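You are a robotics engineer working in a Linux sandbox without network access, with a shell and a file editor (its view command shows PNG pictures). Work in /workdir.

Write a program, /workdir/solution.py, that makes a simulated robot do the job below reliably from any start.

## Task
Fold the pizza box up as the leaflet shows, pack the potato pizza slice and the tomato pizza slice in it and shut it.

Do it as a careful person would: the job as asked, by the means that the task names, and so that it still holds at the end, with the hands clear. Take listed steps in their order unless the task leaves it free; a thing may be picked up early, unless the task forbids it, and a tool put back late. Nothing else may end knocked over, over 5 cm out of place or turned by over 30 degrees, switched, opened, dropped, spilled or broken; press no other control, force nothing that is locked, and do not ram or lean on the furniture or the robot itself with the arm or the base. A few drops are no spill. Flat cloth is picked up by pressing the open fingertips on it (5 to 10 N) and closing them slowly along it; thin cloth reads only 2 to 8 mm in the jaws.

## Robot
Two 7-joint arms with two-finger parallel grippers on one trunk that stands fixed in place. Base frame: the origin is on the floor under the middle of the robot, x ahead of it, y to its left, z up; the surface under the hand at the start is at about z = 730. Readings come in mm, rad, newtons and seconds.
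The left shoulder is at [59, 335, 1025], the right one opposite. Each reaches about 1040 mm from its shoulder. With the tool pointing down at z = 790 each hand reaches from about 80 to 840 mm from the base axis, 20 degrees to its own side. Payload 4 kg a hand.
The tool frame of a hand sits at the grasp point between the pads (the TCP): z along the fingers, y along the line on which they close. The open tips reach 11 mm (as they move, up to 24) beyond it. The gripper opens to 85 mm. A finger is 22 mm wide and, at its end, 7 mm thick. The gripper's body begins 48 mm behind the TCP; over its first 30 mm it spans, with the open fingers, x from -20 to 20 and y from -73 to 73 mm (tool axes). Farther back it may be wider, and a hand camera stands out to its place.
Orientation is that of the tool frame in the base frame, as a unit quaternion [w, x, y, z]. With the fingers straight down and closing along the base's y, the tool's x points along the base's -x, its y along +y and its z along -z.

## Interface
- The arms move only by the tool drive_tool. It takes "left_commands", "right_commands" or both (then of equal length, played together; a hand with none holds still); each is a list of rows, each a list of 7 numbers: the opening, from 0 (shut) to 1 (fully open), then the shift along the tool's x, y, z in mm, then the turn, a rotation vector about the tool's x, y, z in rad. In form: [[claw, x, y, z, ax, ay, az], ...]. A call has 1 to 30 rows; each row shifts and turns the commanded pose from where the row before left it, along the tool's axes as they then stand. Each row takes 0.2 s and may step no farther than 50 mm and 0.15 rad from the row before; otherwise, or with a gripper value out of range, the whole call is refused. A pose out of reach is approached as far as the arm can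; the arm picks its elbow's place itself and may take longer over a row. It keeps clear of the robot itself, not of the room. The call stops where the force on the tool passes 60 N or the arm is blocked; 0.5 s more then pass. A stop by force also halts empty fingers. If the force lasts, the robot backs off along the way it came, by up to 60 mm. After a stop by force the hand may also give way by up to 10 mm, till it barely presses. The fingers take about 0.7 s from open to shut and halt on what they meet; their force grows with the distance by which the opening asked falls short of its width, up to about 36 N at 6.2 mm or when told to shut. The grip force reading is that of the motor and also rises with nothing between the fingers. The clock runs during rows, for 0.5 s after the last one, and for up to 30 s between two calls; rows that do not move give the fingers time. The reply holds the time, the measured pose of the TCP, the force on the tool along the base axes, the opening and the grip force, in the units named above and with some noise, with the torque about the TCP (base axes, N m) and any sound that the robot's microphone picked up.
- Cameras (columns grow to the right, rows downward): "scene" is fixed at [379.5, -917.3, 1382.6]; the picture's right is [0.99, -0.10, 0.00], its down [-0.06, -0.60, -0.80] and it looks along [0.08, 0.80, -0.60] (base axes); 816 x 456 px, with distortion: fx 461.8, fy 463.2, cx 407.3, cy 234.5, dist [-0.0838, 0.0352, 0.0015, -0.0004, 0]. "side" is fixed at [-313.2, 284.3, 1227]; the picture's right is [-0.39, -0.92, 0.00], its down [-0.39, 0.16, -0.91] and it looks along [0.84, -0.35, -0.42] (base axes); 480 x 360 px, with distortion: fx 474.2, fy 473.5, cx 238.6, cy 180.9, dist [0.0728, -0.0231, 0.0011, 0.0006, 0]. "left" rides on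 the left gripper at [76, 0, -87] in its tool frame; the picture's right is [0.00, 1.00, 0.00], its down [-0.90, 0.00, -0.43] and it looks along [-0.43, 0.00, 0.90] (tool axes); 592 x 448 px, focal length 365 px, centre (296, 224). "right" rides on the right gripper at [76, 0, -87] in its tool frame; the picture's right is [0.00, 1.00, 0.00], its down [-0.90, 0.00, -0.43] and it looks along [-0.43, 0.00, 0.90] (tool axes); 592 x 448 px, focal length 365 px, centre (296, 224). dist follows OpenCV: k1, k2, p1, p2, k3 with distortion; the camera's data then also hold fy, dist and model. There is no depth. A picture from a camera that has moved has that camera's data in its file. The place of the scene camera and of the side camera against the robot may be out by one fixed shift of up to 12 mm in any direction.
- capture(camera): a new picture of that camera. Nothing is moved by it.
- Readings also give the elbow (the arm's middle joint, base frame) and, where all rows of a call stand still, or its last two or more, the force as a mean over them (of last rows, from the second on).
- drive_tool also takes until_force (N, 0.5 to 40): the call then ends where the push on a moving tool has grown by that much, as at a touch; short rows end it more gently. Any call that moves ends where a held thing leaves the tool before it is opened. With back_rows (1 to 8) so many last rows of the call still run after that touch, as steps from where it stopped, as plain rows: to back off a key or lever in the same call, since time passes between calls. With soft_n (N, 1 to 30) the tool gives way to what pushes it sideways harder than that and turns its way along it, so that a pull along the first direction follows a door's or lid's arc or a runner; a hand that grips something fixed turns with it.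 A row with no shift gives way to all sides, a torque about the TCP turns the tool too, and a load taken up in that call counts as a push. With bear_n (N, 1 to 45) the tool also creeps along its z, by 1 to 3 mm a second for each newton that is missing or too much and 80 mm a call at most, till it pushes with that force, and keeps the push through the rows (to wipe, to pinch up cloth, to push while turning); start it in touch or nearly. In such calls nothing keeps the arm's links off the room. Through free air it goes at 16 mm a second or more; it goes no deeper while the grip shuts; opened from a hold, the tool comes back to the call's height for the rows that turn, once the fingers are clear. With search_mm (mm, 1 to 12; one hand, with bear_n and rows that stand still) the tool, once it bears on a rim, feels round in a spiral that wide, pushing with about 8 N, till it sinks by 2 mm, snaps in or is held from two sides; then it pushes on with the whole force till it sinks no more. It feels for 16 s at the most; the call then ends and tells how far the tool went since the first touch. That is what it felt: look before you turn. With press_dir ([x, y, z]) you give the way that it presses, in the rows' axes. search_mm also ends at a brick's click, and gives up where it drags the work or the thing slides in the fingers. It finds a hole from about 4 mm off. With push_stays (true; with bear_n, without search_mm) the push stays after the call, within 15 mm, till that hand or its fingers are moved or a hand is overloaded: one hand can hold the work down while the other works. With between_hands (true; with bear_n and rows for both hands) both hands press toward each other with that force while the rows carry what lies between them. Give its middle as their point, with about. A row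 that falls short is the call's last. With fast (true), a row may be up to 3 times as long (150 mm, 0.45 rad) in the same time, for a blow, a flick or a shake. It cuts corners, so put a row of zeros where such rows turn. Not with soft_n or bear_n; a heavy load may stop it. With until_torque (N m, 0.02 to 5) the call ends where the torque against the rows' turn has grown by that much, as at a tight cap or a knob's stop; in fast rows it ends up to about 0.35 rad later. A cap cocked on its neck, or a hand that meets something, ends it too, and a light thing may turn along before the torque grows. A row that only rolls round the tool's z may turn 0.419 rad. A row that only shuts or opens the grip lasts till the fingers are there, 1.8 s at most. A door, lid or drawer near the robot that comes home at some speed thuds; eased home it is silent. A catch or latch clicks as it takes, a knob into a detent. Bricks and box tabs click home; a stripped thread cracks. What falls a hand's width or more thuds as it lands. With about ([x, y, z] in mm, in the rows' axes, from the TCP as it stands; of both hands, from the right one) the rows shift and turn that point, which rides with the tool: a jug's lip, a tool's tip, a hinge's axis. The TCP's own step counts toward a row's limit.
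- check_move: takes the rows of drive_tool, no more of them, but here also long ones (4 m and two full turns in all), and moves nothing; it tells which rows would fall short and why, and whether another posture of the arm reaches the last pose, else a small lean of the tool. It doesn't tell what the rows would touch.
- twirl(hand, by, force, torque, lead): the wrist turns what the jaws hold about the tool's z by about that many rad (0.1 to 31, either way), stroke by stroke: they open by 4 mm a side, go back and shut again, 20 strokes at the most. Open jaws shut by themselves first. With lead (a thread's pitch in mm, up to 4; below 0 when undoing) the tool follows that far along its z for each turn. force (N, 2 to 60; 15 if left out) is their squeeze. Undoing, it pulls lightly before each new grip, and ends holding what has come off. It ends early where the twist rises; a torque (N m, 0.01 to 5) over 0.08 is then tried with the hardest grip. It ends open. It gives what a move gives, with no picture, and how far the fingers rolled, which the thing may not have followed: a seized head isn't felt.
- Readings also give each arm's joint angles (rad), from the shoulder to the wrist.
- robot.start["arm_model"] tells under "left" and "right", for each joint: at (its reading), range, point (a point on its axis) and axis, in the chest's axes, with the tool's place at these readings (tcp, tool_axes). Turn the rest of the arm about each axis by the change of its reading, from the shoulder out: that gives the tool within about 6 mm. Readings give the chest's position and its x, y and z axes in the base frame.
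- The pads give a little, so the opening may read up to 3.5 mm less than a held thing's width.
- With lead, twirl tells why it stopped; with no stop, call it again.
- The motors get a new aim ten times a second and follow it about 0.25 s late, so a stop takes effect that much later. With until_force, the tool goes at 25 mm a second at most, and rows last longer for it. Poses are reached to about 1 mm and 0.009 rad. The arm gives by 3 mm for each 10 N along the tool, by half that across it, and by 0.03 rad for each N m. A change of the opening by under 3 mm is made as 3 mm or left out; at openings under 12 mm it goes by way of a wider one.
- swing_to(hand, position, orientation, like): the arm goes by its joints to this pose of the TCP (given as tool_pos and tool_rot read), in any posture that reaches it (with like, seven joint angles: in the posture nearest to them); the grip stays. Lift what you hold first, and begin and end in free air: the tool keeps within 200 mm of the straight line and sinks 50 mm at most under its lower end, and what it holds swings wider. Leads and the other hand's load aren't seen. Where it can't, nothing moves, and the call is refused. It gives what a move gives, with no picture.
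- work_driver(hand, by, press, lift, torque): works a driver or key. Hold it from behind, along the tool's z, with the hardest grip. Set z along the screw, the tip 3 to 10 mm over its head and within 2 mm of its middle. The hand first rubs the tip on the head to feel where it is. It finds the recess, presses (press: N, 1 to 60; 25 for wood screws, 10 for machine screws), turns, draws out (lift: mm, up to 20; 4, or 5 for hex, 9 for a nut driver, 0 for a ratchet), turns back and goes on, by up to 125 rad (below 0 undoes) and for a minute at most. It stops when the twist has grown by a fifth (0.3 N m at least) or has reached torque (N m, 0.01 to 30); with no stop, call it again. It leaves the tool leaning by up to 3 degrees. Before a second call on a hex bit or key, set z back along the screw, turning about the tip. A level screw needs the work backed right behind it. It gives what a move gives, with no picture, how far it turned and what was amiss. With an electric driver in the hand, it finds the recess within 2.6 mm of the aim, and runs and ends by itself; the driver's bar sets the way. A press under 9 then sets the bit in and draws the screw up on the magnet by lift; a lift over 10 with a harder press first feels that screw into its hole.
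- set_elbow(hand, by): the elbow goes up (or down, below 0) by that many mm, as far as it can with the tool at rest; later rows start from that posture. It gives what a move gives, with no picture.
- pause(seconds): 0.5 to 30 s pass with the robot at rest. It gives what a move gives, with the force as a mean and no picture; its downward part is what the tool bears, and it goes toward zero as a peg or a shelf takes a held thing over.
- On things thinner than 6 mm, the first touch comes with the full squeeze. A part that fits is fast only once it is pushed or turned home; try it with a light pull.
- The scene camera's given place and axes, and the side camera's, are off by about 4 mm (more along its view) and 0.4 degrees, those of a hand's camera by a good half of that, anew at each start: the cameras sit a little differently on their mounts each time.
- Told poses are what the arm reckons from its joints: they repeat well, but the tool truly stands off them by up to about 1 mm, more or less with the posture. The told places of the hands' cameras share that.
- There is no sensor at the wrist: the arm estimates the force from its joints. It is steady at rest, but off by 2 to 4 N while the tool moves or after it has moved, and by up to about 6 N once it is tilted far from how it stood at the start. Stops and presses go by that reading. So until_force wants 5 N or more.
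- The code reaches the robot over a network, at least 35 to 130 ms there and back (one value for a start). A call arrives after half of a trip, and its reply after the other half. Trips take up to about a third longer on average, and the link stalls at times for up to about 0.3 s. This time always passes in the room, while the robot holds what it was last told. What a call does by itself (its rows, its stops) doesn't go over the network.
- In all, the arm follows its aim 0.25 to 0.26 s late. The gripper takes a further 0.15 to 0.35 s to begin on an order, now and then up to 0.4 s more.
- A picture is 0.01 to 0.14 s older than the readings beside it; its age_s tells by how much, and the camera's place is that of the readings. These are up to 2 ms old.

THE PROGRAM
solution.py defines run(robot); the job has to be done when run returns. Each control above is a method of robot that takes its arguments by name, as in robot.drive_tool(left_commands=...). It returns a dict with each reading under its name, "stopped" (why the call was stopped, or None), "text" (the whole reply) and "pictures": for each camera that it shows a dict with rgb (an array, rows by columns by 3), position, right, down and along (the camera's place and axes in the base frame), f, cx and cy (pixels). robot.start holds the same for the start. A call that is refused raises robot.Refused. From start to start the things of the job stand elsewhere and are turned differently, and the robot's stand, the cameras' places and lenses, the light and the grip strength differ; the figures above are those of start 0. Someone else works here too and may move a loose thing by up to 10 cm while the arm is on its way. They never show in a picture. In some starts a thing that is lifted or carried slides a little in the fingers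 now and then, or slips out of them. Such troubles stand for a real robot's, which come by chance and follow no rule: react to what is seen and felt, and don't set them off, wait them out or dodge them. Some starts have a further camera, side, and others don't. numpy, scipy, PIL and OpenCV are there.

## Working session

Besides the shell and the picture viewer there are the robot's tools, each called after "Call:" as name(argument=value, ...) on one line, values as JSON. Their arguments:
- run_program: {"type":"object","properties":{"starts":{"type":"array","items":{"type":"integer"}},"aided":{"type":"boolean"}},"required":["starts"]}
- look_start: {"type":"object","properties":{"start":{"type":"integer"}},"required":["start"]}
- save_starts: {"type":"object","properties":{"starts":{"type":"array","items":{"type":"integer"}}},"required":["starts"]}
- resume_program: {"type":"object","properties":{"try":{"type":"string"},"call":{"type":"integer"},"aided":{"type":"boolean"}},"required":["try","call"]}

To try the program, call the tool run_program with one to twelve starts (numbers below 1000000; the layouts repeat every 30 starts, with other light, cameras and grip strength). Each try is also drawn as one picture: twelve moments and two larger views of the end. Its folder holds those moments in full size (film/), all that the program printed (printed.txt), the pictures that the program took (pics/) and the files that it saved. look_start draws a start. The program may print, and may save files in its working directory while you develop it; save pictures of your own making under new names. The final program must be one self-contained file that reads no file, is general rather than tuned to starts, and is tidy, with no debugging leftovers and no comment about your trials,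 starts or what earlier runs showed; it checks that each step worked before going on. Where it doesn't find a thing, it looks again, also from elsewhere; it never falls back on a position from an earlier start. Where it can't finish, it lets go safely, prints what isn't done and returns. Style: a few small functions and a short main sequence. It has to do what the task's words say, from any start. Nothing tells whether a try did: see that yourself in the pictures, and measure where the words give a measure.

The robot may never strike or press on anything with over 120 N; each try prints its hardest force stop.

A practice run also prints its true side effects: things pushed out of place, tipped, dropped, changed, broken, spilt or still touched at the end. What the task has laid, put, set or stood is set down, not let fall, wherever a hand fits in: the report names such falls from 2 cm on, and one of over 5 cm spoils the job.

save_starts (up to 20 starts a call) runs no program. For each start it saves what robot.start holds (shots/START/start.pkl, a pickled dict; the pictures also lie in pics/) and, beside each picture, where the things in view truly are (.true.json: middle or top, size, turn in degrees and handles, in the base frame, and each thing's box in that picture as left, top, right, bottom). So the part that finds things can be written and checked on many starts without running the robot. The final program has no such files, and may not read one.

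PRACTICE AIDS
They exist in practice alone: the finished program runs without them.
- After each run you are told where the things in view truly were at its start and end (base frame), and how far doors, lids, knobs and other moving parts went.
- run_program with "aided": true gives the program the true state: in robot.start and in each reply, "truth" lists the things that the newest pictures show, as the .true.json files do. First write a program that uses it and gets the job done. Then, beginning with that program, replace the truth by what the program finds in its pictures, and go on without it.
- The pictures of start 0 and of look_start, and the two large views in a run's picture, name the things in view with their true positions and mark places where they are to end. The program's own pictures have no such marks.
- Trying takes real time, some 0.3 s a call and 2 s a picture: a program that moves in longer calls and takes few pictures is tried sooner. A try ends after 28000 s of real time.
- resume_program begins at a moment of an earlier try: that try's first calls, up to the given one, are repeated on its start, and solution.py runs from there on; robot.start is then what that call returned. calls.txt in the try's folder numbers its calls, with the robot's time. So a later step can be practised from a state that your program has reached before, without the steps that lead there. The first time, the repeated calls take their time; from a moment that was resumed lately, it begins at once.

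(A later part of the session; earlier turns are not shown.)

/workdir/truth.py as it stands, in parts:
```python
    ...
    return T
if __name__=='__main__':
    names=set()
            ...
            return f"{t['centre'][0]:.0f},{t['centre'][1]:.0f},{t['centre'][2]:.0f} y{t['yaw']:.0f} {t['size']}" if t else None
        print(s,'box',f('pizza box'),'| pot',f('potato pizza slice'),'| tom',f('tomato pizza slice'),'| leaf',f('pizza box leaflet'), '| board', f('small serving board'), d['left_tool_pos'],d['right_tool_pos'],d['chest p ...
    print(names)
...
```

```bash
cd /workdir; ls runs/003_start0 runs/003_start0/*/; cat runs/003_start0/calls.txt | head -5; cd runs/003_start0; python3 -c "
from PIL import Image
import glob
f=lambda n: Image.open(glob.glob('**/'+n+'.png',recursive=True)[0]).convert('RGB').rotate(180)
W=Image.new('RGB',(592*3,448*2))
for i,k in enumerate([1,2,3,4,0,9]): W.paste(f(f'leaf{k}'),((i%3)*592,(i//3)*448))
W.save('/workdir/v/a.png')
W=Image.new('RGB',(592*3,448*2))
for i,k in enumerate([8,7,6,5,10]): W.paste(f(f'leaf{k}'),((i%3)*592,(i//3)*448))
W.save('/workdir/v/b.png')
W=Image.new('RGB',(592*3,448))
for i,k in enumerate([0,1,2]): W.paste(f(f'blank{k}'),((i%3)*592,(i//3)*448))
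W.save('/workdir/v/c.png')
"
```

```text
runs/003_start0:
blank0.pkl
blank0.png
blank1.pkl
blank1.png
blank2.pkl
blank2.png
calls.txt
film
film.png
leaf0.pkl
leaf0.png
leaf1.pkl
leaf1.png
leaf10.pkl
leaf10.png
leaf2.pkl
leaf2.png
leaf3.pkl
leaf3.png
leaf4.pkl
leaf4.png
leaf5.pkl
leaf5.png
leaf6.pkl
leaf6.png
leaf7.pkl
leaf7.png
leaf8.pkl
leaf8.png
leaf9.pkl
leaf9.png
pics
printed.txt
solution.py

runs/003_start0/film/:
00_0s.png
01_0s.png
02_6s.png
03_6s.png
04_11s.png
05_11s.png
06_16s.png
07_16s.png
08_22s.png
09_22s.png
10_26s.png
11_26s.png

runs/003_start0/pics/:
000_left.json
000_left.png
000_right.json
000_right.png
000_scene.json
000_scene.png
000_side.json
000_side.png
002_right.json
002_right.png
004_right.json
004_right.png
007_right.json
007_right.png
009_right.json
009_right.png
012_right.json
012_right.png
014_right.json
014_right.png
016_right.json
016_right.png
019_right.json
019_right.png
021_right.json
021_right.png
023_right.json
023_right.png
025_right.json
025_right.png
028_right.json
028_right.png
030_right.json
030_right.png
032_right.json
032_right.png
1 1.4 s drive_tool
2 1.6 s capture
3 3.1 s drive_tool
4 3.2 s capture
5 5.7 s drive_tool
```

View /workdir/v/a.png

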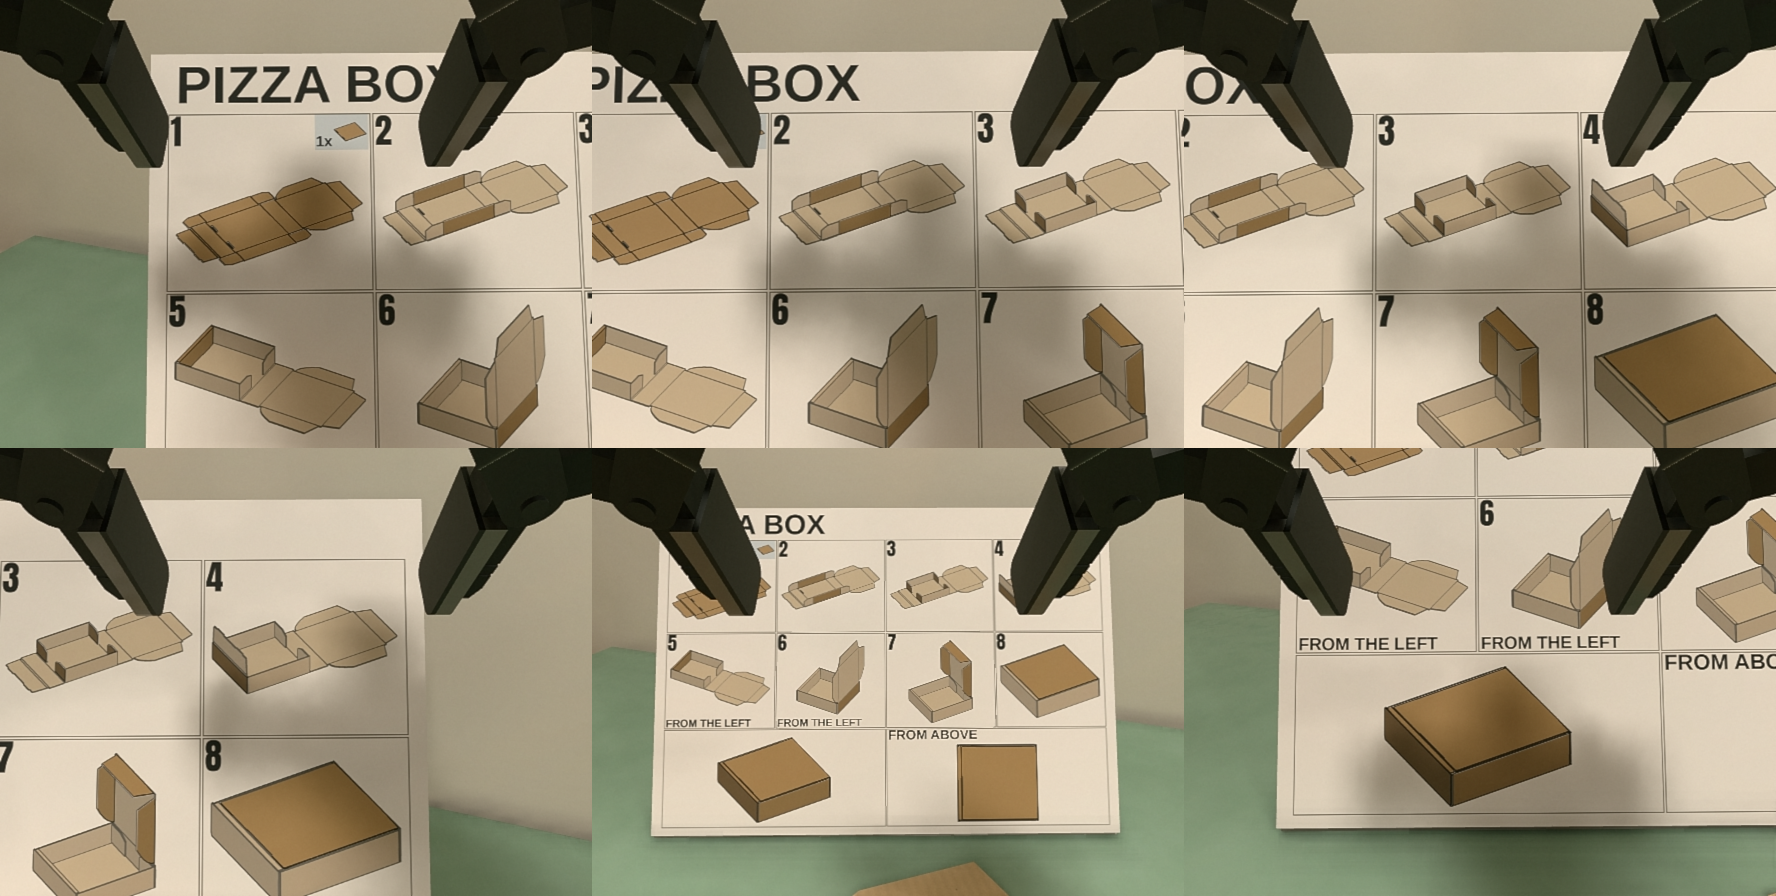

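View /workdir/v/b.png

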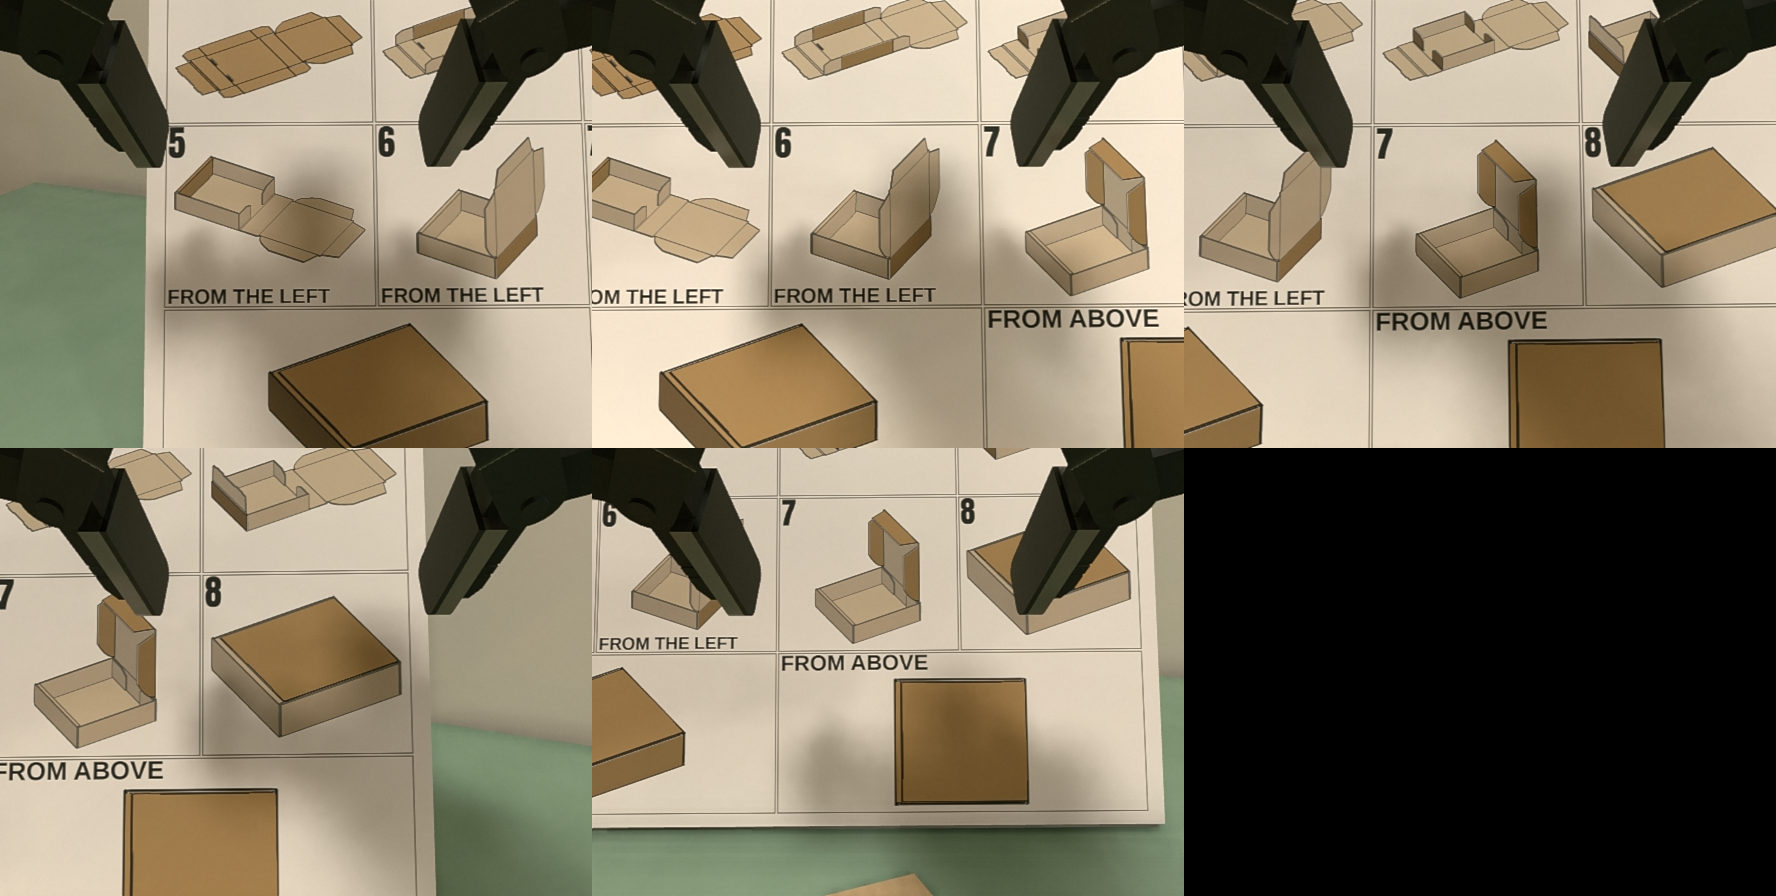

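View /workdir/v/c.png

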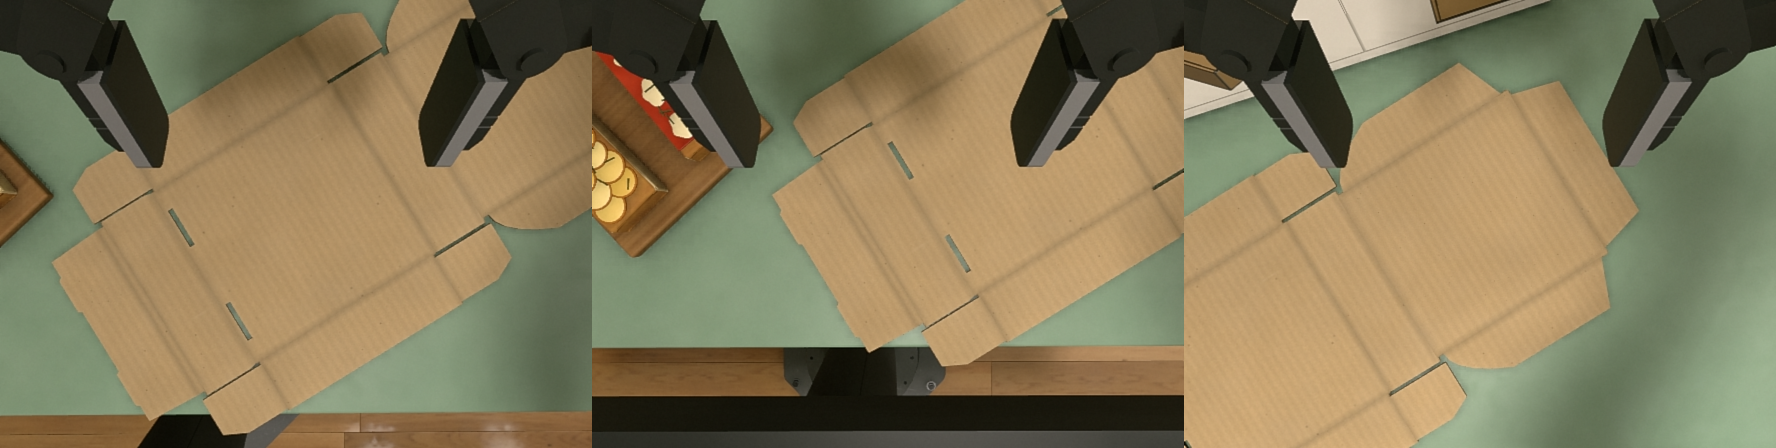

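```bash
cd /workdir; cat > rect.py <<'E'
import numpy as np, cv2, pickle
def proj(P,X):
    d=X-P['position']; z=d@P['along']; x=d@P['right']/z; y=d@P['down']/z
    if 'dist' in P:
        k1,k2,p1,p2,k3=P['dist']; r=x*x+y*y; s=1+k1*r+k2*r*r+k3*r**3
        x,y=x*s+2*p1*x*y+p2*(r+2*x*x), y*s+p1*(r+2*y*y)+2*p2*x*y
    return np.stack([P['f']*x+P['cx'],P.get('fy',P['f'])*y+P['cy']],-1)
def rect(P,c,yaw,x0,x1,y0,y1,sc,z=733):
    u,v=np.meshgrid(np.arange(x0,x1,1/sc),np.arange(y1,y0,-1/sc))
    a=np.radians(yaw)
    X=np.stack([c[0]+u*np.cos(a)-v*np.sin(a),c[1]+u*np.sin(a)+v*np.cos(a),u*0+z],-1)
    m=proj(P,X).astype(np.float32)
    im=cv2.remap(P['rgb'],m[...,0],m[...,1],cv2.INTER_CUBIC)[...,::-1].copy()
    return im
def grid(im,x0,x1,y0,y1,sc,st=20):
    o=im.copy()
    for x in range(int(np.ceil(x0/st))*st,x1,st):
        cv2.line(o,(int((x-x0)*sc),0),(int((x-x0)*sc),im.shape[0]),(255,0,0),1); cv2.putText(im,str(x),(int((x-x0)*sc)+2,12),0,.4,(0,0,255))
    for y in range(int(np.ceil(y0/st))*st,y1,st):
        cv2.line(o,(0,int((y1-y)*sc)),(im.shape[1],int((y1-y)*sc)),(255,0,0),1); cv2.putText(im,str(y),(0,int((y1-y)*sc)-2),0,.4,(0,0,255))
    return cv2.addWeighted(im,.8,o,.2,0)
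if __name__=='__main__':
    for i,b in [(1,(-150,150,-220,20)),(2,(-150,150,70,380))]:
        P=pickle.load(open(f'runs/003_start0/blank{i}.pkl','rb'))
        cv2.imwrite(f'v/r{i}.png',grid(rect(P,(398.4,-179.4),-148.7,*b,4),*b,4))
E
python3 rect.py
```

```text
(no output)
```

View /workdir/v/r1.png

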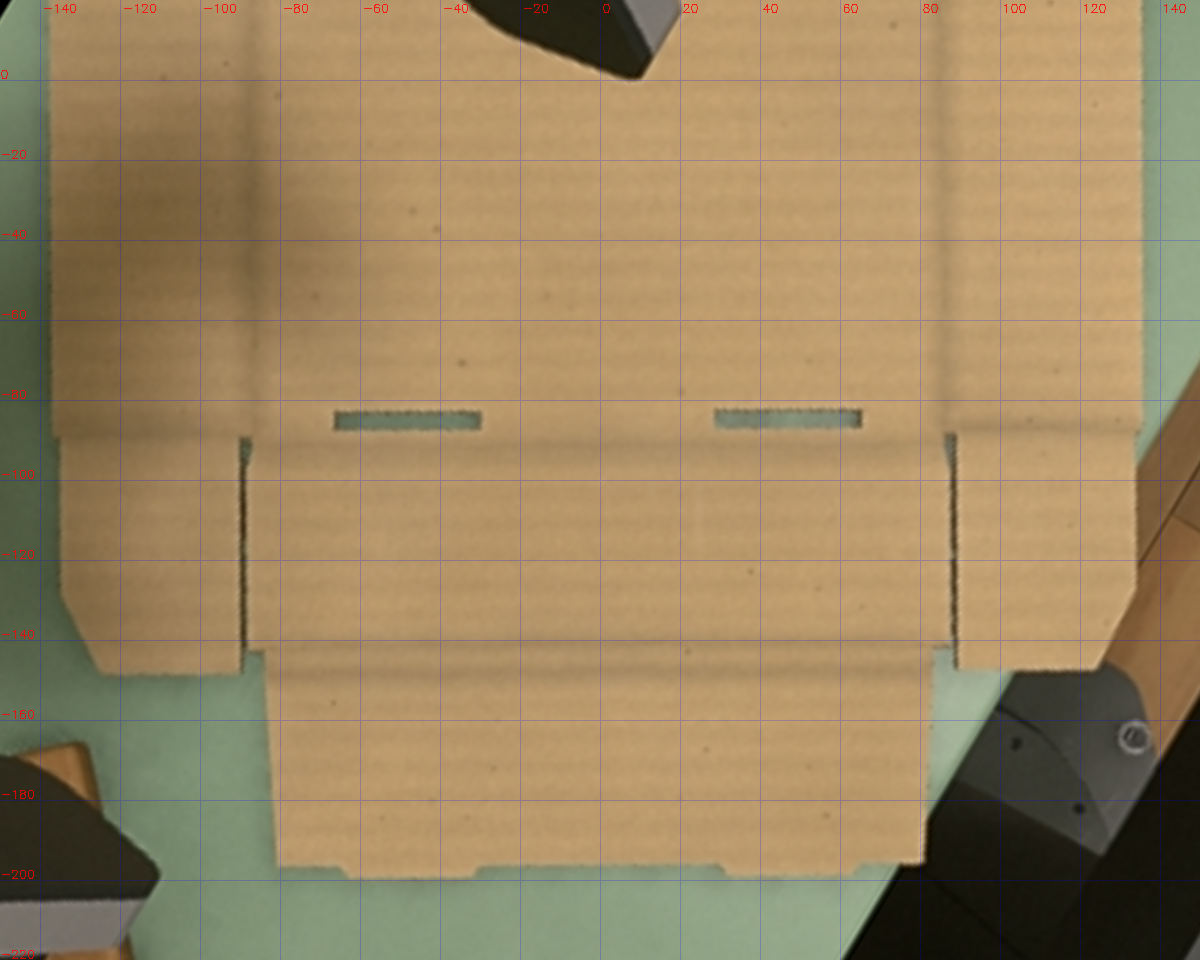

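View /workdir/v/r2.png

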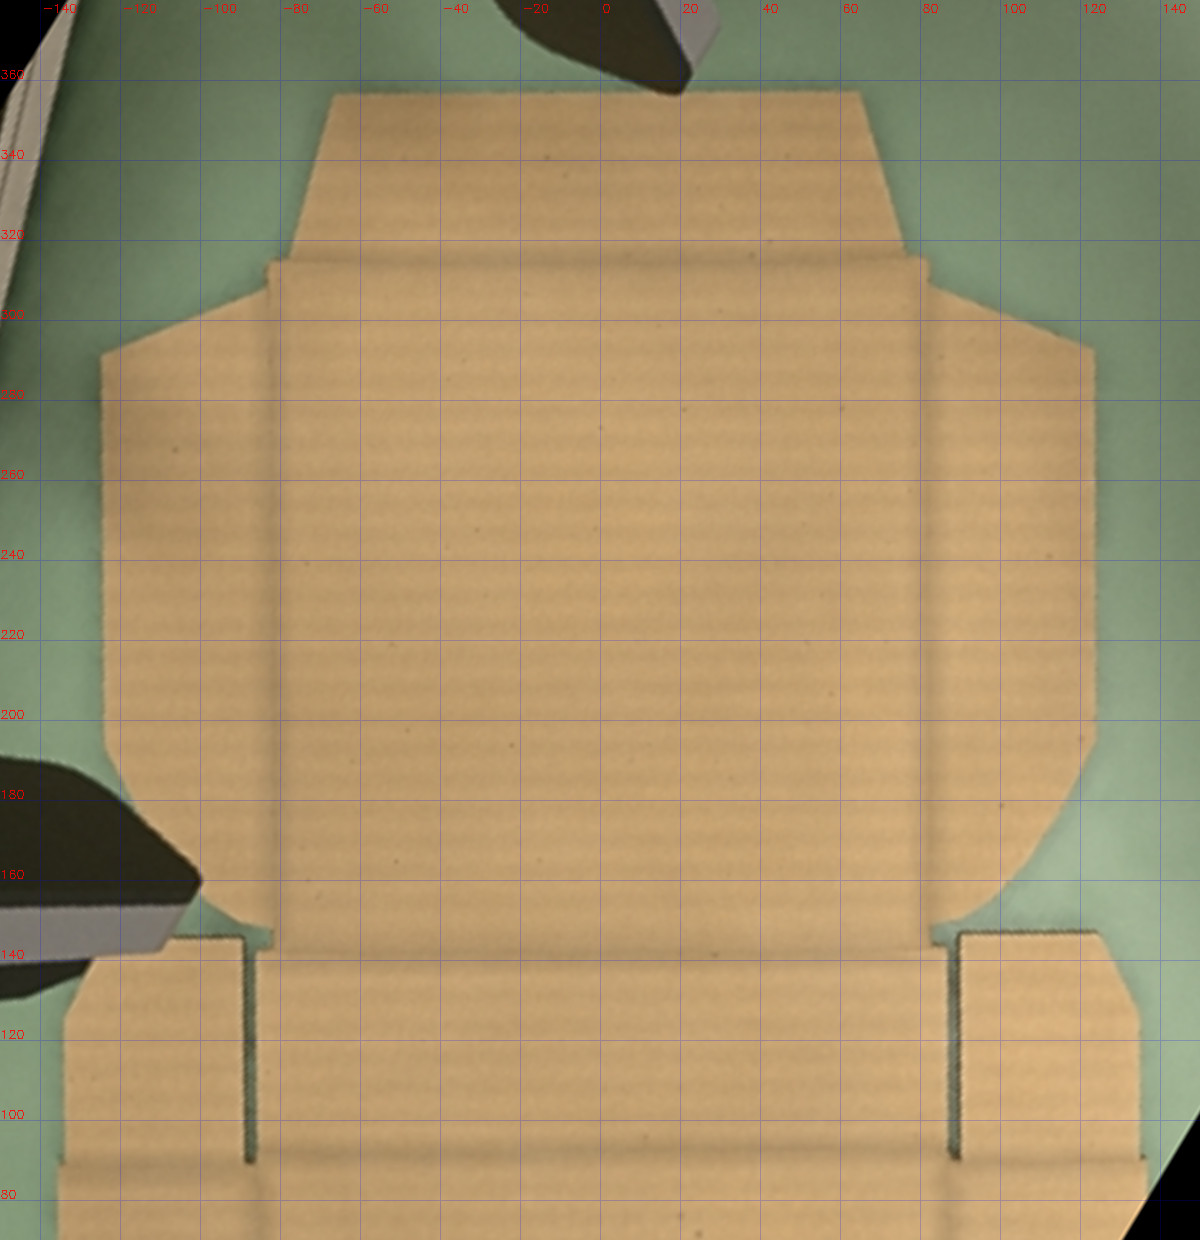

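View /workdir/runs/003_start0/film.png

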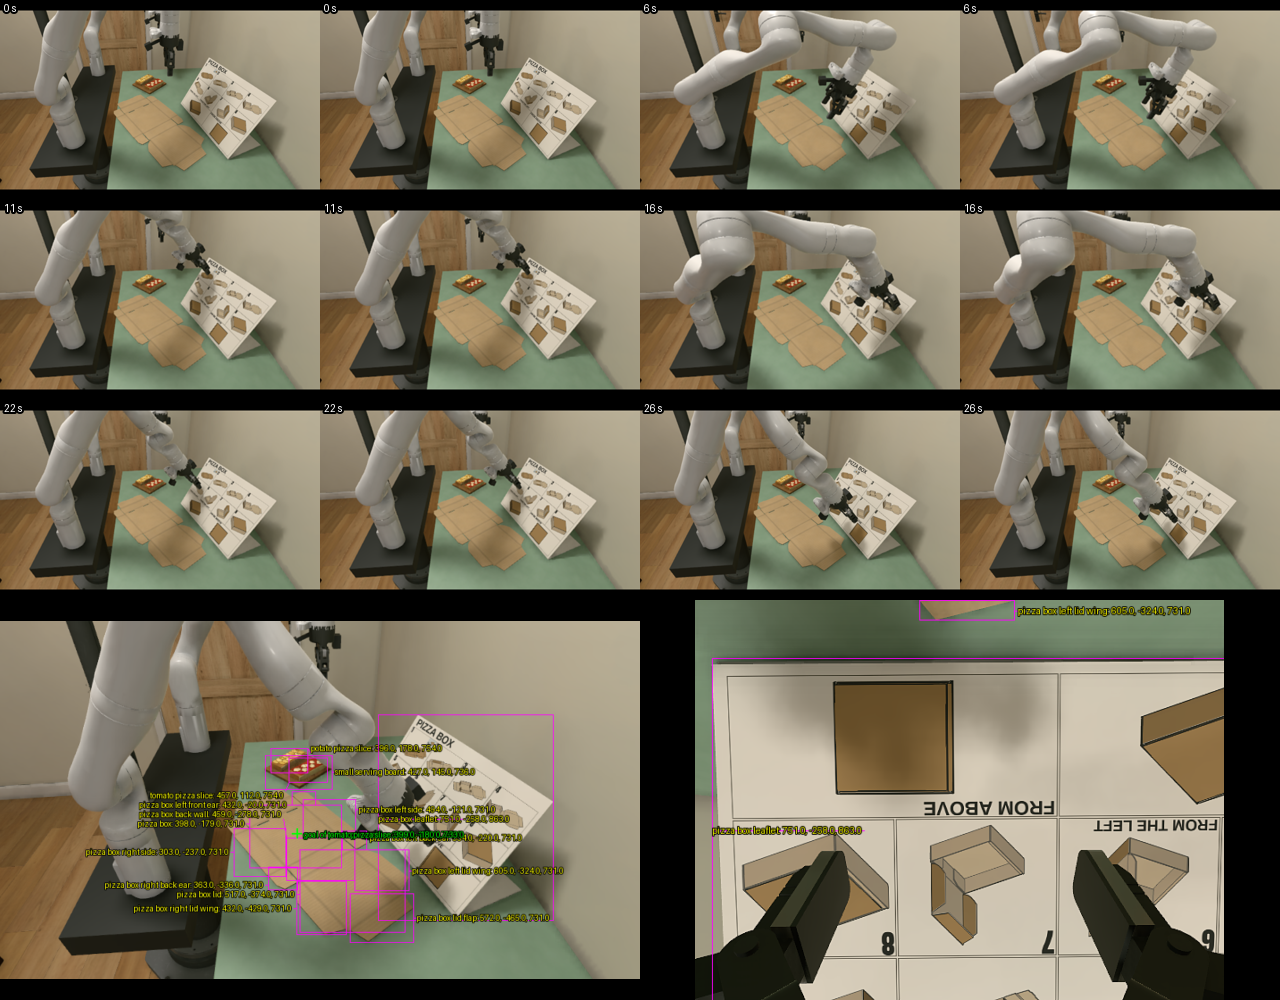

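```bash
cd /workdir; cat > lib1.py <<'E'
import numpy as np, cv2, pickle, time
from scipy.spatial.transform import Rotation as Rot
np.set_printoptions(suppress=True,linewidth=200,precision=2)
A=lambda *a: np.array(a[0] if len(a)==1 else a,float)
rad=np.radians
X,Y,Z=np.eye(3)
def unit(v):
    v=A(v); return v/np.linalg.norm(v)
def quat(R):
    q=Rot.from_matrix(R).as_quat(); return [float(q[3]),float(q[0]),float(q[1]),float(q[2])]
def mat(q): return Rot.from_quat([q[1],q[2],q[3],q[0]]).as_matrix()
def rv(v): return Rot.from_rotvec(v).as_matrix()
def rot(ax,deg): return rv(A(ax)*rad(deg))
def frame(z,y):
    z=unit(z); y=A(y); y=unit(y-z*(y@z)); return np.column_stack([np.cross(y,z),y,z])
def framex(z,x): return frame(z,np.cross(z,x))
CAMP=A([76,0,-87.]); CAMA=unit([-0.4312,0,0.9023])
def cam_pose(pos,along,right):
    Rc=frame(along,right); Rt=Rc@frame(CAMA,[0,1,0]).T
    return A(pos)-Rt@CAMP,Rt
def ext(w): return np.sqrt(57.5**2-(w/2-5.7)**2)-33.0
SHORT={'left side':'LS','right side':'RS','left front ear':'LFE','right front ear':'RFE','left back ear':'LBE','right back ear':'RBE','front wall':'FW','wall top':'WT','inner wall':'IW','back wall':'BW','lid':'LID','left lid wing':'LW','right lid wing':'RW','lid flap':'FL'}
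class Bot:
    def __init__(s,robot):
        s.r=robot; s.last=robot.start; s.g={h:min(1,robot.start[h+'_grip_width']/85) for h in('left','right')}
        s.cmd={h:s.pose(h) for h in s.g}; s.T={}; s.upd(robot.start); s.c=A(0,0,0); s.B=np.eye(3); s.t0=time.time()
    def upd(s,r):
        s.last=r
        for t in r.get('truth') or []: s.T[t['name']]=t
    def setbox(s):
        t=s.T['pizza box']; s.c=A(t['centre'][0],t['centre'][1],730); s.B=rot(Z,t['yaw'])
    def pose(s,h): return A(s.last[h+'_tool_pos']),mat(s.last[h+'_tool_rot'])
    def tip(s,h):
        p,R=s.pose(h); return s.B.T@(p+R[:,2]*ext(s.last[h+'_grip_width'])-s.c)
    def W(s,tip,R,w=0,off=(0,0,0)):
        "box-frame fingertip pose -> waypoint"
        R=s.B@R
        return (s.c+s.B@A(tip)-R@(A(off)+Z*ext(w)),R,w/85)
    def rows(s,h,way,step=40,turn=0.14):
        p,R=s.cmd[h]; out=[]; g0=s.g[h]
        for w in way:
            p1=A(w[0]); R1=R if w[1] is None else w[1]; g=g0 if len(w)<3 or w[2] is None else w[2]
            st=w[3] if len(w)>3 else step
            r=Rot.from_matrix(R.T@R1).as_rotvec()
            n=max(1,int(np.ceil(max(np.linalg.norm(p1-p)/st,np.linalg.norm(r)/turn))))
            d=(p1-p)/n
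            for i in range(n):
                out.append([float(g),*map(float,R.T@d),*map(float,r/n)]); R=R@rv(r/n)
            p=p1; g0=g
        s.g[h]=g0; s.cmd[h]=(p,R)
        return out
    def state(s):
        o=''
        for t in s.last.get('truth') or []:
            n=t['name'].replace('pizza box ','')
            if n in SHORT: o+=f" {SHORT[n]}={t['now']:.0f}"
            if n=='pizza box': o=f" box={s.B.T@(A(t['centre'])-s.c)} yaw={t['yaw']:.0f} tilt={t['tilt']}"+o
        return o
    def log(s,hs,tag=''):
        o=f"[{s.last['clock']:.1f}] {tag}"
        for h in hs:
            p,R=s.pose(h)
            o+=f" {h[0].upper()} tip{s.tip(h).round(1)} e{(s.B.T@(p-s.cmd[h][0])).round(1)} F{(s.B.T@A(s.last[h+'_contact_force'])).round(1)} w{s.last[h+'_grip_width']}"
        extra=[l for l in s.last['text'].split('\n') if not l.startswith(('clock','left_','right_','chest','left joints','right joints'))]
        print(o,'|',s.state(),s.last['stopped'] or '',*extra)
    def go(s,h,way,step=40,tag='',**kw):
        s.both({h:way},step,tag,**kw); return s.last
    def both(s,ways,step=40,tag='',**kw):
        rows={h:s.rows(h,w,step) for h,w in ways.items()}
        n=max(map(len,rows.values()))
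        for h in rows: rows[h]+=[[s.g[h],0,0,0,0,0,0]]*(n-len(rows[h]))
        for i in range(0,n,30):
            s.upd(s.r.drive_tool(**{h+'_commands':rows[h][i:i+30] for h in rows},**kw))
            if s.last['stopped']: break
        s.log(ways,tag)
        if s.last['stopped'] or 'bear_n' in kw or 'soft_n' in kw:
            for h in ways: s.cmd[h]=s.pose(h)
    def rel(s,h,d,step=40,tag='',**kw):
        p,R=s.cmd[h]; return s.go(h,[(p+s.B@A(d),R)],step,tag,**kw)
    def snap(s,cam,name=None):
        r=s.r.capture(camera=cam); s.upd(r); P=r['pictures'][cam]
        if name:
            cv2.imwrite(name+'.png',P['rgb'][...,::-1]); pickle.dump(P,open(name+'.pkl','wb'))
        print('  snap',cam,name,s.state())
        return P
DOWN=framex(-Z,X)   # box frame: tool x along box x
E
cat > main1.py <<'E'
def run(robot):
    b=Bot(robot); b.setbox()
    H=rot(X,-30)@DOWN   # leaning to the front
    print(H)
    H=rot(X,30)@framex(-Z,-Y) if 0 else rot(X,30)@DOWN
    print(H)
    b.both({'left':[b.W((0,-50,150),H),b.W((0,-50,20),H)],'right':[b.W((-145,40,150),DOWN),b.W((-145,40,12),DOWN)]})
    b.snap('scene','a0')
    b.rel('right',(0,0,-20),2,'touch',until_force=5)
    b.rel('right',(0,0,0),2,'zero')
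    b.rel('right',(0,0,0),2,'zero')
    b.rel('right',(0,0,-1),2,'-1')
    b.rel('right',(0,0,-1),2,'-1')
    b.rel('right',(0,0,0),2,'zero')
    b.rel('right',(0,0,1),2,'+1')
    b.rel('right',(0,0,1),2,'+1')
    b.rel('right',(0,0,1),2,'+1')
    b.rel('right',(0,0,1),2,'+1')
    b.rel('right',(0,0,1),2,'+1')
    b.rel('left',(0,0,-25),2,'touch',until_force=5)
    b.rel('left',(0,0,-3),2,'press')
    b.rel('left',(0,0,0),2,'zero')
    b.snap('right','a1'); b.snap('left','a2')
E
sed -i 's/(-145,40/(-155,40/g' main1.py
cat lib1.py main1.py > solution.py
```

```text
(no output)
```

Call:
run_program(starts=[8], aided=true)

```text
start 8: the program ran to its end; ended at 17 s after 18 calls; force stops 0; side effects: pizza box is still touched; picture: runs/004_start8/film.png
truly, at the start (base frame, mm): pizza box middle [477.0, -117.0, 731.0], turned 177.0 degrees; potato pizza slice middle [441.0, 232.0, 754.0], turned -17.0 degrees; pizza box inside top [477.0, -119.0, 733.0], turned 177.0 degrees; tomato pizza slice middle [526.0, 202.0, 754.0], turned -22.0 degrees; small serving board middle [483.0, 217.0, 736.0], turned -19.0 degrees; pizza box inner wall middle [486.0, 56.0, 731.0], turned to 0.0 degrees (shut 90.0, open 0.0); pizza box left side middle [588.0, -123.0, 731.0], turned to 0.0 degrees (shut 90.0, open 0.0); pizza box back wall middle [471.0, -234.0, 731.0], turned to -0.0 degrees (shut 90.0, open 0.0); pizza box left back ear middle [582.0, -239.0, 731.0], turned to 0.0 degrees (shut 90.0, open 0.0); pizza box wall top middle [484.0, 28.0, 731.0], turned to -0.0 degrees (shut 90.0, open 0.0); pizza box front wall middle [483.0, 0.0, 731.0], turned to -0.0 degrees (shut 90.0, open 0.0); pizza box right side middle [365.0, -111.0,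 731.0], turned to 0.0 degrees (shut 90.0, open 0.0); pizza box left front ear middle [594.0, -5.0, 731.0], turned to -0.0 degrees (shut 90.0, open 0.0); pizza box right back ear middle [360.0, -228.0, 731.0], turned to 0.0 degrees (shut 90.0, open 0.0); pizza box lid middle [465.0, -345.0, 731.0], turned to 0.0 degrees (shut 90.0, open 0.0); pizza box right front ear middle [371.0, 6.0, 731.0], turned to -0.0 degrees (shut 90.0, open 0.0)
truly, at the end (base frame, mm): pizza box middle [477.0, -117.0, 731.0], turned 177.0 degrees; potato pizza slice middle [441.0, 232.0, 754.0], turned -17.0 degrees; pizza box inside top [477.0, -119.0, 733.0], turned 177.0 degrees; tomato pizza slice middle [526.0, 202.0, 754.0], turned -22.0 degrees; pizza box front wall middle [483.0, -1.0, 731.0], turned to 0.0 degrees (shut 90.0, open 0.0); pizza box left side middle [588.0, -123.0, 731.0], turned to 0.0 degrees (shut 90.0, open 0.0); pizza box wall top middle [484.0, 28.0, 731.0], turned to -0.0 degrees (shut 90.0, open 0.0); pizza box left back ear middle [582.0, -239.0, 731.0], turned to 0.0 degrees (shut 90.0, open 0.0); pizza box inner wall middle [486.0, 56.0, 732.0], turned to -0.0 degrees (shut 90.0, open 0.0); pizza box left front ear middle [594.0, -6.0, 731.0], turned to 0.0 degrees (shut 90.0, open 0.0); pizza box right front ear middle [372.0, 6.0, 731.0], turned to 0.0 degrees (shut 90.0, open 0.0); pizza box right side middle [365.0, -112.0, 731.0], turned to 0.0 degrees (shut 90.0, open 0.0); pizza box back wall middle [471.0, -234.0, 731.0], turned to 0.0 degrees (shut 90.0, open 0.0); pizza box left lid wing middle [567.0, -354.0, 731.0], turned to 0.0 degrees (shut 90.0, open 0.0); pizza box leaflet middle [809.0, -71.0, 863.0], turned -77.0 degrees; pizza box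 right back ear middle [360.0, -228.0, 731.0], turned to 0.0 degrees (shut 90.0, open 0.0)
truly, parts that move: pizza box inner wall turns from 90 (shut) to 0 (open) degrees: 0 at the start, 0 to 0 on the way, -0 at the end; pizza box left side turns from 90 (shut) to 0 (open) degrees: 0 at the start, 0 to 0 on the way, 0 at the end; pizza box back wall turns from 90 (shut) to 0 (open) degrees: -0 at the start, -0 to -0 on the way, 0 at the end; pizza box left back ear turns from 90 (shut) to 0 (open) degrees: 0 at the start, 0 to 0 on the way, 0 at the end; pizza box wall top turns from 90 (shut) to 0 (open) degrees: -0 at the start, -0 to -0 on the way, -0 at the end; pizza box front wall turns from 90 (shut) to 0 (open) degrees: -0 at the start, -0 to -0 on the way, 0 at the end; pizza box right side turns from 90 (shut) to 0 (open) degrees: 0 at the start, 0 to 0 on the way, 0 at the end; pizza box left front ear turns from 90 (shut) to 0 (open) degrees: -0 at the start, -0 to -0 on the way, 0 at the end
0 LFE=-0 RFE=-0 RS=0 BW=-0 LW=0 RBE=0 
[7.5] -1 R tip[-155.3   39.9   -0.7] e[-0.2 -0.   1. ] F[0.2 0.5 4.6] w0.0 |  box=[0. 0. 1.] yaw=177 tilt=0 LS=0 FW=-0 LBE=0 WT=-0 IW=0 LFE=-0 RFE=-0 RS=0 BW=-0 LW=0 RBE=0 
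[8.2] -1 R tip[-155.3   39.9   -0.7] e[-0.2 -0.   2. ] F[0.5 0.8 6.6] w0.0 |  box=[0. 0. 1.] yaw=177 tilt=0 LS=0 FW=-0 LBE=0 WT=-0 IW=0 LFE=-0 RFE=-0 RS=0 BW=-0 LW=0 RBE=0 
[9.0] zero R tip[-155.3   39.9   -0.7] e[-0.2 -0.   2. ] F[0.6 0.7 6.6] w0.0 |  box=[0. 0. 1.] yaw=177 tilt=0 LS=0 FW=-0 LBE=0 WT=-0 IW=0 LFE=-0 RFE=-0 RS=0 BW=-0 LW=0 RBE=0 
[9.7] +1 R tip[-155.3   39.9   -0.7] e[-0.2 -0.   1. ] F[-0.1  0.6  5.4] w0.0 |  box=[0. 0. 1.] yaw=177 tilt=0 LS=0 FW=-0 LBE=0 WT=-0 IW=0 LFE=-0 RFE=-0 RS=0 BW=-0 LW=0 RBE=0 
[10.5] +1 R tip[-155.3   39.9   -0.7] e[-0.2 -0.   0. ] F[-0.7  0.1  3.3] w0.0 |  box=[0. 0. 1.] yaw=177 tilt=0 LS=0 FW=-0 LBE=0 WT=-0 IW=0 LFE=-0 RFE=-0 RS=0 BW=-0 LW=0 RBE=0 
[11.2] +1 R tip[-155.    39.9    0.3] e[0.1 0.  0. ] F[-0.7  0.4  2.3] w0.0 |  box=[0. 0. 1.] yaw=177 tilt=0 LS=0 FW=-0 LBE=0 WT=-0 IW=0 LFE=-0 RFE=-0 RS=0 BW=-0 LW=0 RBE=0 
[12.0] +1 R tip[-155.4   39.9    1.3] e[-0.3 -0.   0. ] F[-0.1  0.8  1.8] w0.0 |  box=[0. 0. 1.] yaw=177 tilt=0 LS=0 FW=-0 LBE=0 WT=-0 IW=0 LFE=-0 RFE=-0 RS=0 BW=-0 LW=0 RBE=0 
[12.7] +1 R tip[-155.2   39.9    2.5] e[-0.1 -0.   0.2] F[-0.3 -0.1  1.7] w0.0 |  box=[0. 0. 1.] yaw=177 tilt=0 LS=0 FW=-0 LBE=0 WT=-0 IW=0 LFE=-0 RFE=-0 RS=0 BW=-0 LW=0 RBE=0 
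[15.5] touch L tip[ -0.1 -50.4   4.7] e[-0.  -0.4  9.7] F[-1.  -2.7  0.5] w0.0 |  box=[0. 0. 1.] yaw=177 tilt=0 FW=0 LS=0 WT=-0 LBE=0 IW=-0 LFE=0 RFE=0 RS=0 BW=0 LW=0 RBE=0 stopped in row 11 (left hand): the force on the tool changed by as much as was asked; the commanded pose now lies on the row's line, as far along as the tool got stopped in row 11 (left hand): the force on the tool changed by as much as was asked; the commanded pose now lies on the row's line, as far along as the tool got
[16.4] press L tip[ -0.1 -50.5   4.3] e[ 0.  -0.1  2.6] F[ 0.1 -3.4  4. ] w0.0 |  box=[0. 0. 1.] yaw=177 tilt=0 FW=0 LS=0 WT=-0 LBE=0 IW=-0 LFE=0 RFE=0 RS=0 BW=0 LW=0 RBE=0 
[17.2] zero L tip[ -0.1 -50.5   4.3] e[ 0.  -0.1  2.6] F[-0.  -3.4  4.2] w0.0 |  box=[0. 0. 1.] yaw=177 tilt=0 FW=0 LS=0 WT=-0 LBE=0 IW=-0 LFE=0 RFE=0 RS=0 BW=0 LW=0 RBE=0 
  snap right a1  box=[0. 0. 1.] yaw=177 tilt=0 FW=0 LS=0 WT=-0 LBE=0 IW=-0 LFE=0 RFE=0 RS=0 BW=0 LW=0 RBE=0
  snap left a2  box=[0. 0. 1.] yaw=177 tilt=0 FW=0 LS=0 WT=-0 LBE=0 IW=-0 LFE=0 RFE=0 RS=0 BW=0 LW=0 RBE=0
```

```bash
cd /workdir; d=$(ls -d runs/* | tail -1); cat $d/printed.txt
```

```text
[[ 1.    0.    0.  ]
 [ 0.   -0.87 -0.5 ]
 [ 0.    0.5  -0.87]]
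[[ 1.    0.    0.  ]
 [ 0.   -0.87  0.5 ]
 [ 0.   -0.5  -0.87]]
[2.8]  L tip[  0.1 -50.   19.9] e[ 0.   0.  -0.1] F[-1.  -3.3 -0.3] w0.0 R tip[-155.3   40.    12. ] e[-0.3 -0.1 -0. ] F[ 1.1 -0.5  0.4] w0.0 |  box=[0. 0. 1.] yaw=177 tilt=0 FW=-0 LS=0 WT=-0 LBE=0 IW=0 LFE=-0 RFE=-0 RS=0 BW=-0 LW=0 RBE=0 
  snap scene a0  box=[0. 0. 1.] yaw=177 tilt=0 FW=-0 LS=0 WT=-0 LBE=0 IW=0 LFE=-0 RFE=-0 RS=0 BW=-0 LW=0 RBE=0
[5.2] touch R tip[-155.1   39.9   -0.7] e[-0.1 -0.2  7.3] F[-0.3  0.5  3.2] w0.0 |  box=[0. 0. 1.] yaw=177 tilt=0 LS=0 FW=-0 LBE=0 WT=-0 IW=0 LFE=-0 RFE=-0 RS=0 BW=-0 LW=0 RBE=0 stopped in row 9 (right hand): the force on the tool changed by as much as was asked; the commanded pose now lies on the row's line, as far along as the tool got stopped in row 9 (right hand): the force on the tool changed by as much as was asked; the commanded pose now lies on the row's line, as far along as the tool got
[6.0] zero R tip[-155.3   39.9   -0.7] e[-0.2 -0.   0. ] F[-0.5  0.3  2.7] w0.0 |  box=[0. 0. 1.] yaw=177 tilt=0 LS=0 FW=-0 LBE=0 WT=-0 IW=0 LFE=-0 RFE=-0 RS=0 BW=-0 LW=0 RBE=0 
[6.7] zero R tip[-155.3   39.9   -0.7] e[-0.2 -0.   0. ] F[-0.5  0.4  2.6] w0.0 |  box=[0. 0. 1.] yaw=177 tilt=0 LS=0 FW=-0 LBE=0 WT=-0 IW=0 LFE=-0 RFE=-0 RS=0 BW=-0 LW=0 RBE=0 
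[7.5] -1 R tip[-155.3   39.9   -0.7] e[-0.2 -0.   1. ] F[0.2 0.5 4.6] w0.0 |  box=[0. 0. 1.] yaw=177 tilt=0 LS=0 FW=-0 LBE=0 WT=-0 IW=0 LFE=-0 RFE=-0 RS=0 BW=-0 LW=0 RBE=0 
[8.2] -1 R tip[-155.3   39.9   -0.7] e[-0.2 -0.   2. ] F[0.5 0.8 6.6] w0.0 |  box=[0. 0. 1.] yaw=177 tilt=0 LS=0 FW=-0 LBE=0 WT=-0 IW=0 LFE=-0 RFE=-0 RS=0 BW=-0 LW=0 RBE=0 
[9.0] zero R tip[-155.3   39.9   -0.7] e[-0.2 -0.   2. ] F[0.6 0.7 6.6] w0.0 |  box=[0. 0. 1.] yaw=177 tilt=0 LS=0 FW=-0 LBE=0 WT=-0 IW=0 LFE=-0 RFE=-0 RS=0 BW=-0 LW=0 RBE=0 
[9.7] +1 R tip[-155.3   39.9   -0.7] e[-0.2 -0.   1. ] F[-0.1  0.6  5.4] w0.0 |  box=[0. 0. 1.] yaw=177 tilt=0 LS=0 FW=-0 LBE=0 WT=-0 IW=0 LFE=-0 RFE=-0 RS=0 BW=-0 LW=0 RBE=0 
[10.5] +1 R tip[-155.3   39.9   -0.7] e[-0.2 -0.   0. ] F[-0.7  0.1  3.3] w0.0 |  box=[0. 0. 1.] yaw=177 tilt=0 LS=0 FW=-0 LBE=0 WT=-0 IW=0 LFE=-0 RFE=-0 RS=0 BW=-0 LW=0 RBE=0 
[11.2] +1 R tip[-155.    39.9    0.3] e[0.1 0.  0. ] F[-0.7  0.4  2.3] w0.0 |  box=[0. 0. 1.] yaw=177 tilt=0 LS=0 FW=-0 LBE=0 WT=-0 IW=0 LFE=-0 RFE=-0 RS=0 BW=-0 LW=0 RBE=0 
[12.0] +1 R tip[-155.4   39.9    1.3] e[-0.3 -0.   0. ] F[-0.1  0.8  1.8] w0.0 |  box=[0. 0. 1.] yaw=177 tilt=0 LS=0 FW=-0 LBE=0 WT=-0 IW=0 LFE=-0 RFE=-0 RS=0 BW=-0 LW=0 RBE=0 
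[12.7] +1 R tip[-155.2   39.9    2.5] e[-0.1 -0.   0.2] F[-0.3 -0.1  1.7] w0.0 |  box=[0. 0. 1.] yaw=177 tilt=0 LS=0 FW=-0 LBE=0 WT=-0 IW=0 LFE=-0 RFE=-0 RS=0 BW=-0 LW=0 RBE=0 
[15.5] touch L tip[ -0.1 -50.4   4.7] e[-0.  -0.4  9.7] F[-1.  -2.7  0.5] w0.0 |  box=[0. 0. 1.] yaw=177 tilt=0 FW=0 LS=0 WT=-0 LBE=0 IW=-0 LFE=0 RFE=0 RS=0 BW=0 LW=0 RBE=0 stopped in row 11 (left hand): the force on the tool changed by as much as was asked; the commanded pose now lies on the row's line, as far along as the tool got stopped in row 11 (left hand): the force on the tool changed by as much as was asked; the commanded pose now lies on the row's line, as far along as the tool got
[16.4] press L tip[ -0.1 -50.5   4.3] e[ 0.  -0.1  2.6] F[ 0.1 -3.4  4. ] w0.0 |  box=[0. 0. 1.] yaw=177 tilt=0 FW=0 LS=0 WT=-0 LBE=0 IW=-0 LFE=0 RFE=0 RS=0 BW=0 LW=0 RBE=0 
[17.2] zero L tip[ -0.1 -50.5   4.3] e[ 0.  -0.1  2.6] F[-0.  -3.4  4.2] w0.0 |  box=[0. 0. 1.] yaw=177 tilt=0 FW=0 LS=0 WT=-0 LBE=0 IW=-0 LFE=0 RFE=0 RS=0 BW=0 LW=0 RBE=0 
  snap right a1  box=[0. 0. 1.] yaw=177 tilt=0 FW=0 LS=0 WT=-0 LBE=0 IW=-0 LFE=0 RFE=0 RS=0 BW=0 LW=0 RBE=0
  snap left a2  box=[0. 0. 1.] yaw=177 tilt=0 FW=0 LS=0 WT=-0 LBE=0 IW=-0 LFE=0 RFE=0 RS=0 BW=0 LW=0 RBE=0
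```

```bash
cd /workdir; cat > mont.py <<'E'
import sys,glob,os
from PIL import Image,ImageDraw
# mont.py RUN cols name[:x0,y0,x1,y1[:scale]] ...
d=sorted(glob.glob('runs/*'))[-1] if sys.argv[1]=='.' else glob.glob(f'runs/{sys.argv[1]}*')[0]
cols=int(sys.argv[2]); ims=[]
for a in sys.argv[3:]:
    p=a.split(':')
    for f in sorted(glob.glob(f'{d}/{p[0]}.png')):
        im=Image.open(f).convert('RGB')
        if len(p)>1 and p[1]: im=im.crop(tuple(map(int,p[1].split(','))))
        if len(p)>2: s=float(p[2]); im=im.resize((int(im.width*s),int(im.height*s)),Image.LANCZOS)
        ImageDraw.Draw(im).text((3,3),os.path.basename(f)[:-4],fill=(255,255,0)); ims.append(im)
w=max(i.width for i in ims); h=max(i.height for i in ims)
W=Image.new('RGB',(w*min(cols,len(ims)),h*((len(ims)+cols-1)//cols)))
for k,i in enumerate(ims): W.paste(i,(k%cols*w,k//cols*h))
W.save('v/m.png'); print(W.size)
E
python3 mont.py . 2 a0:250,0,750,380:2
```

```text
(1000, 760)
```

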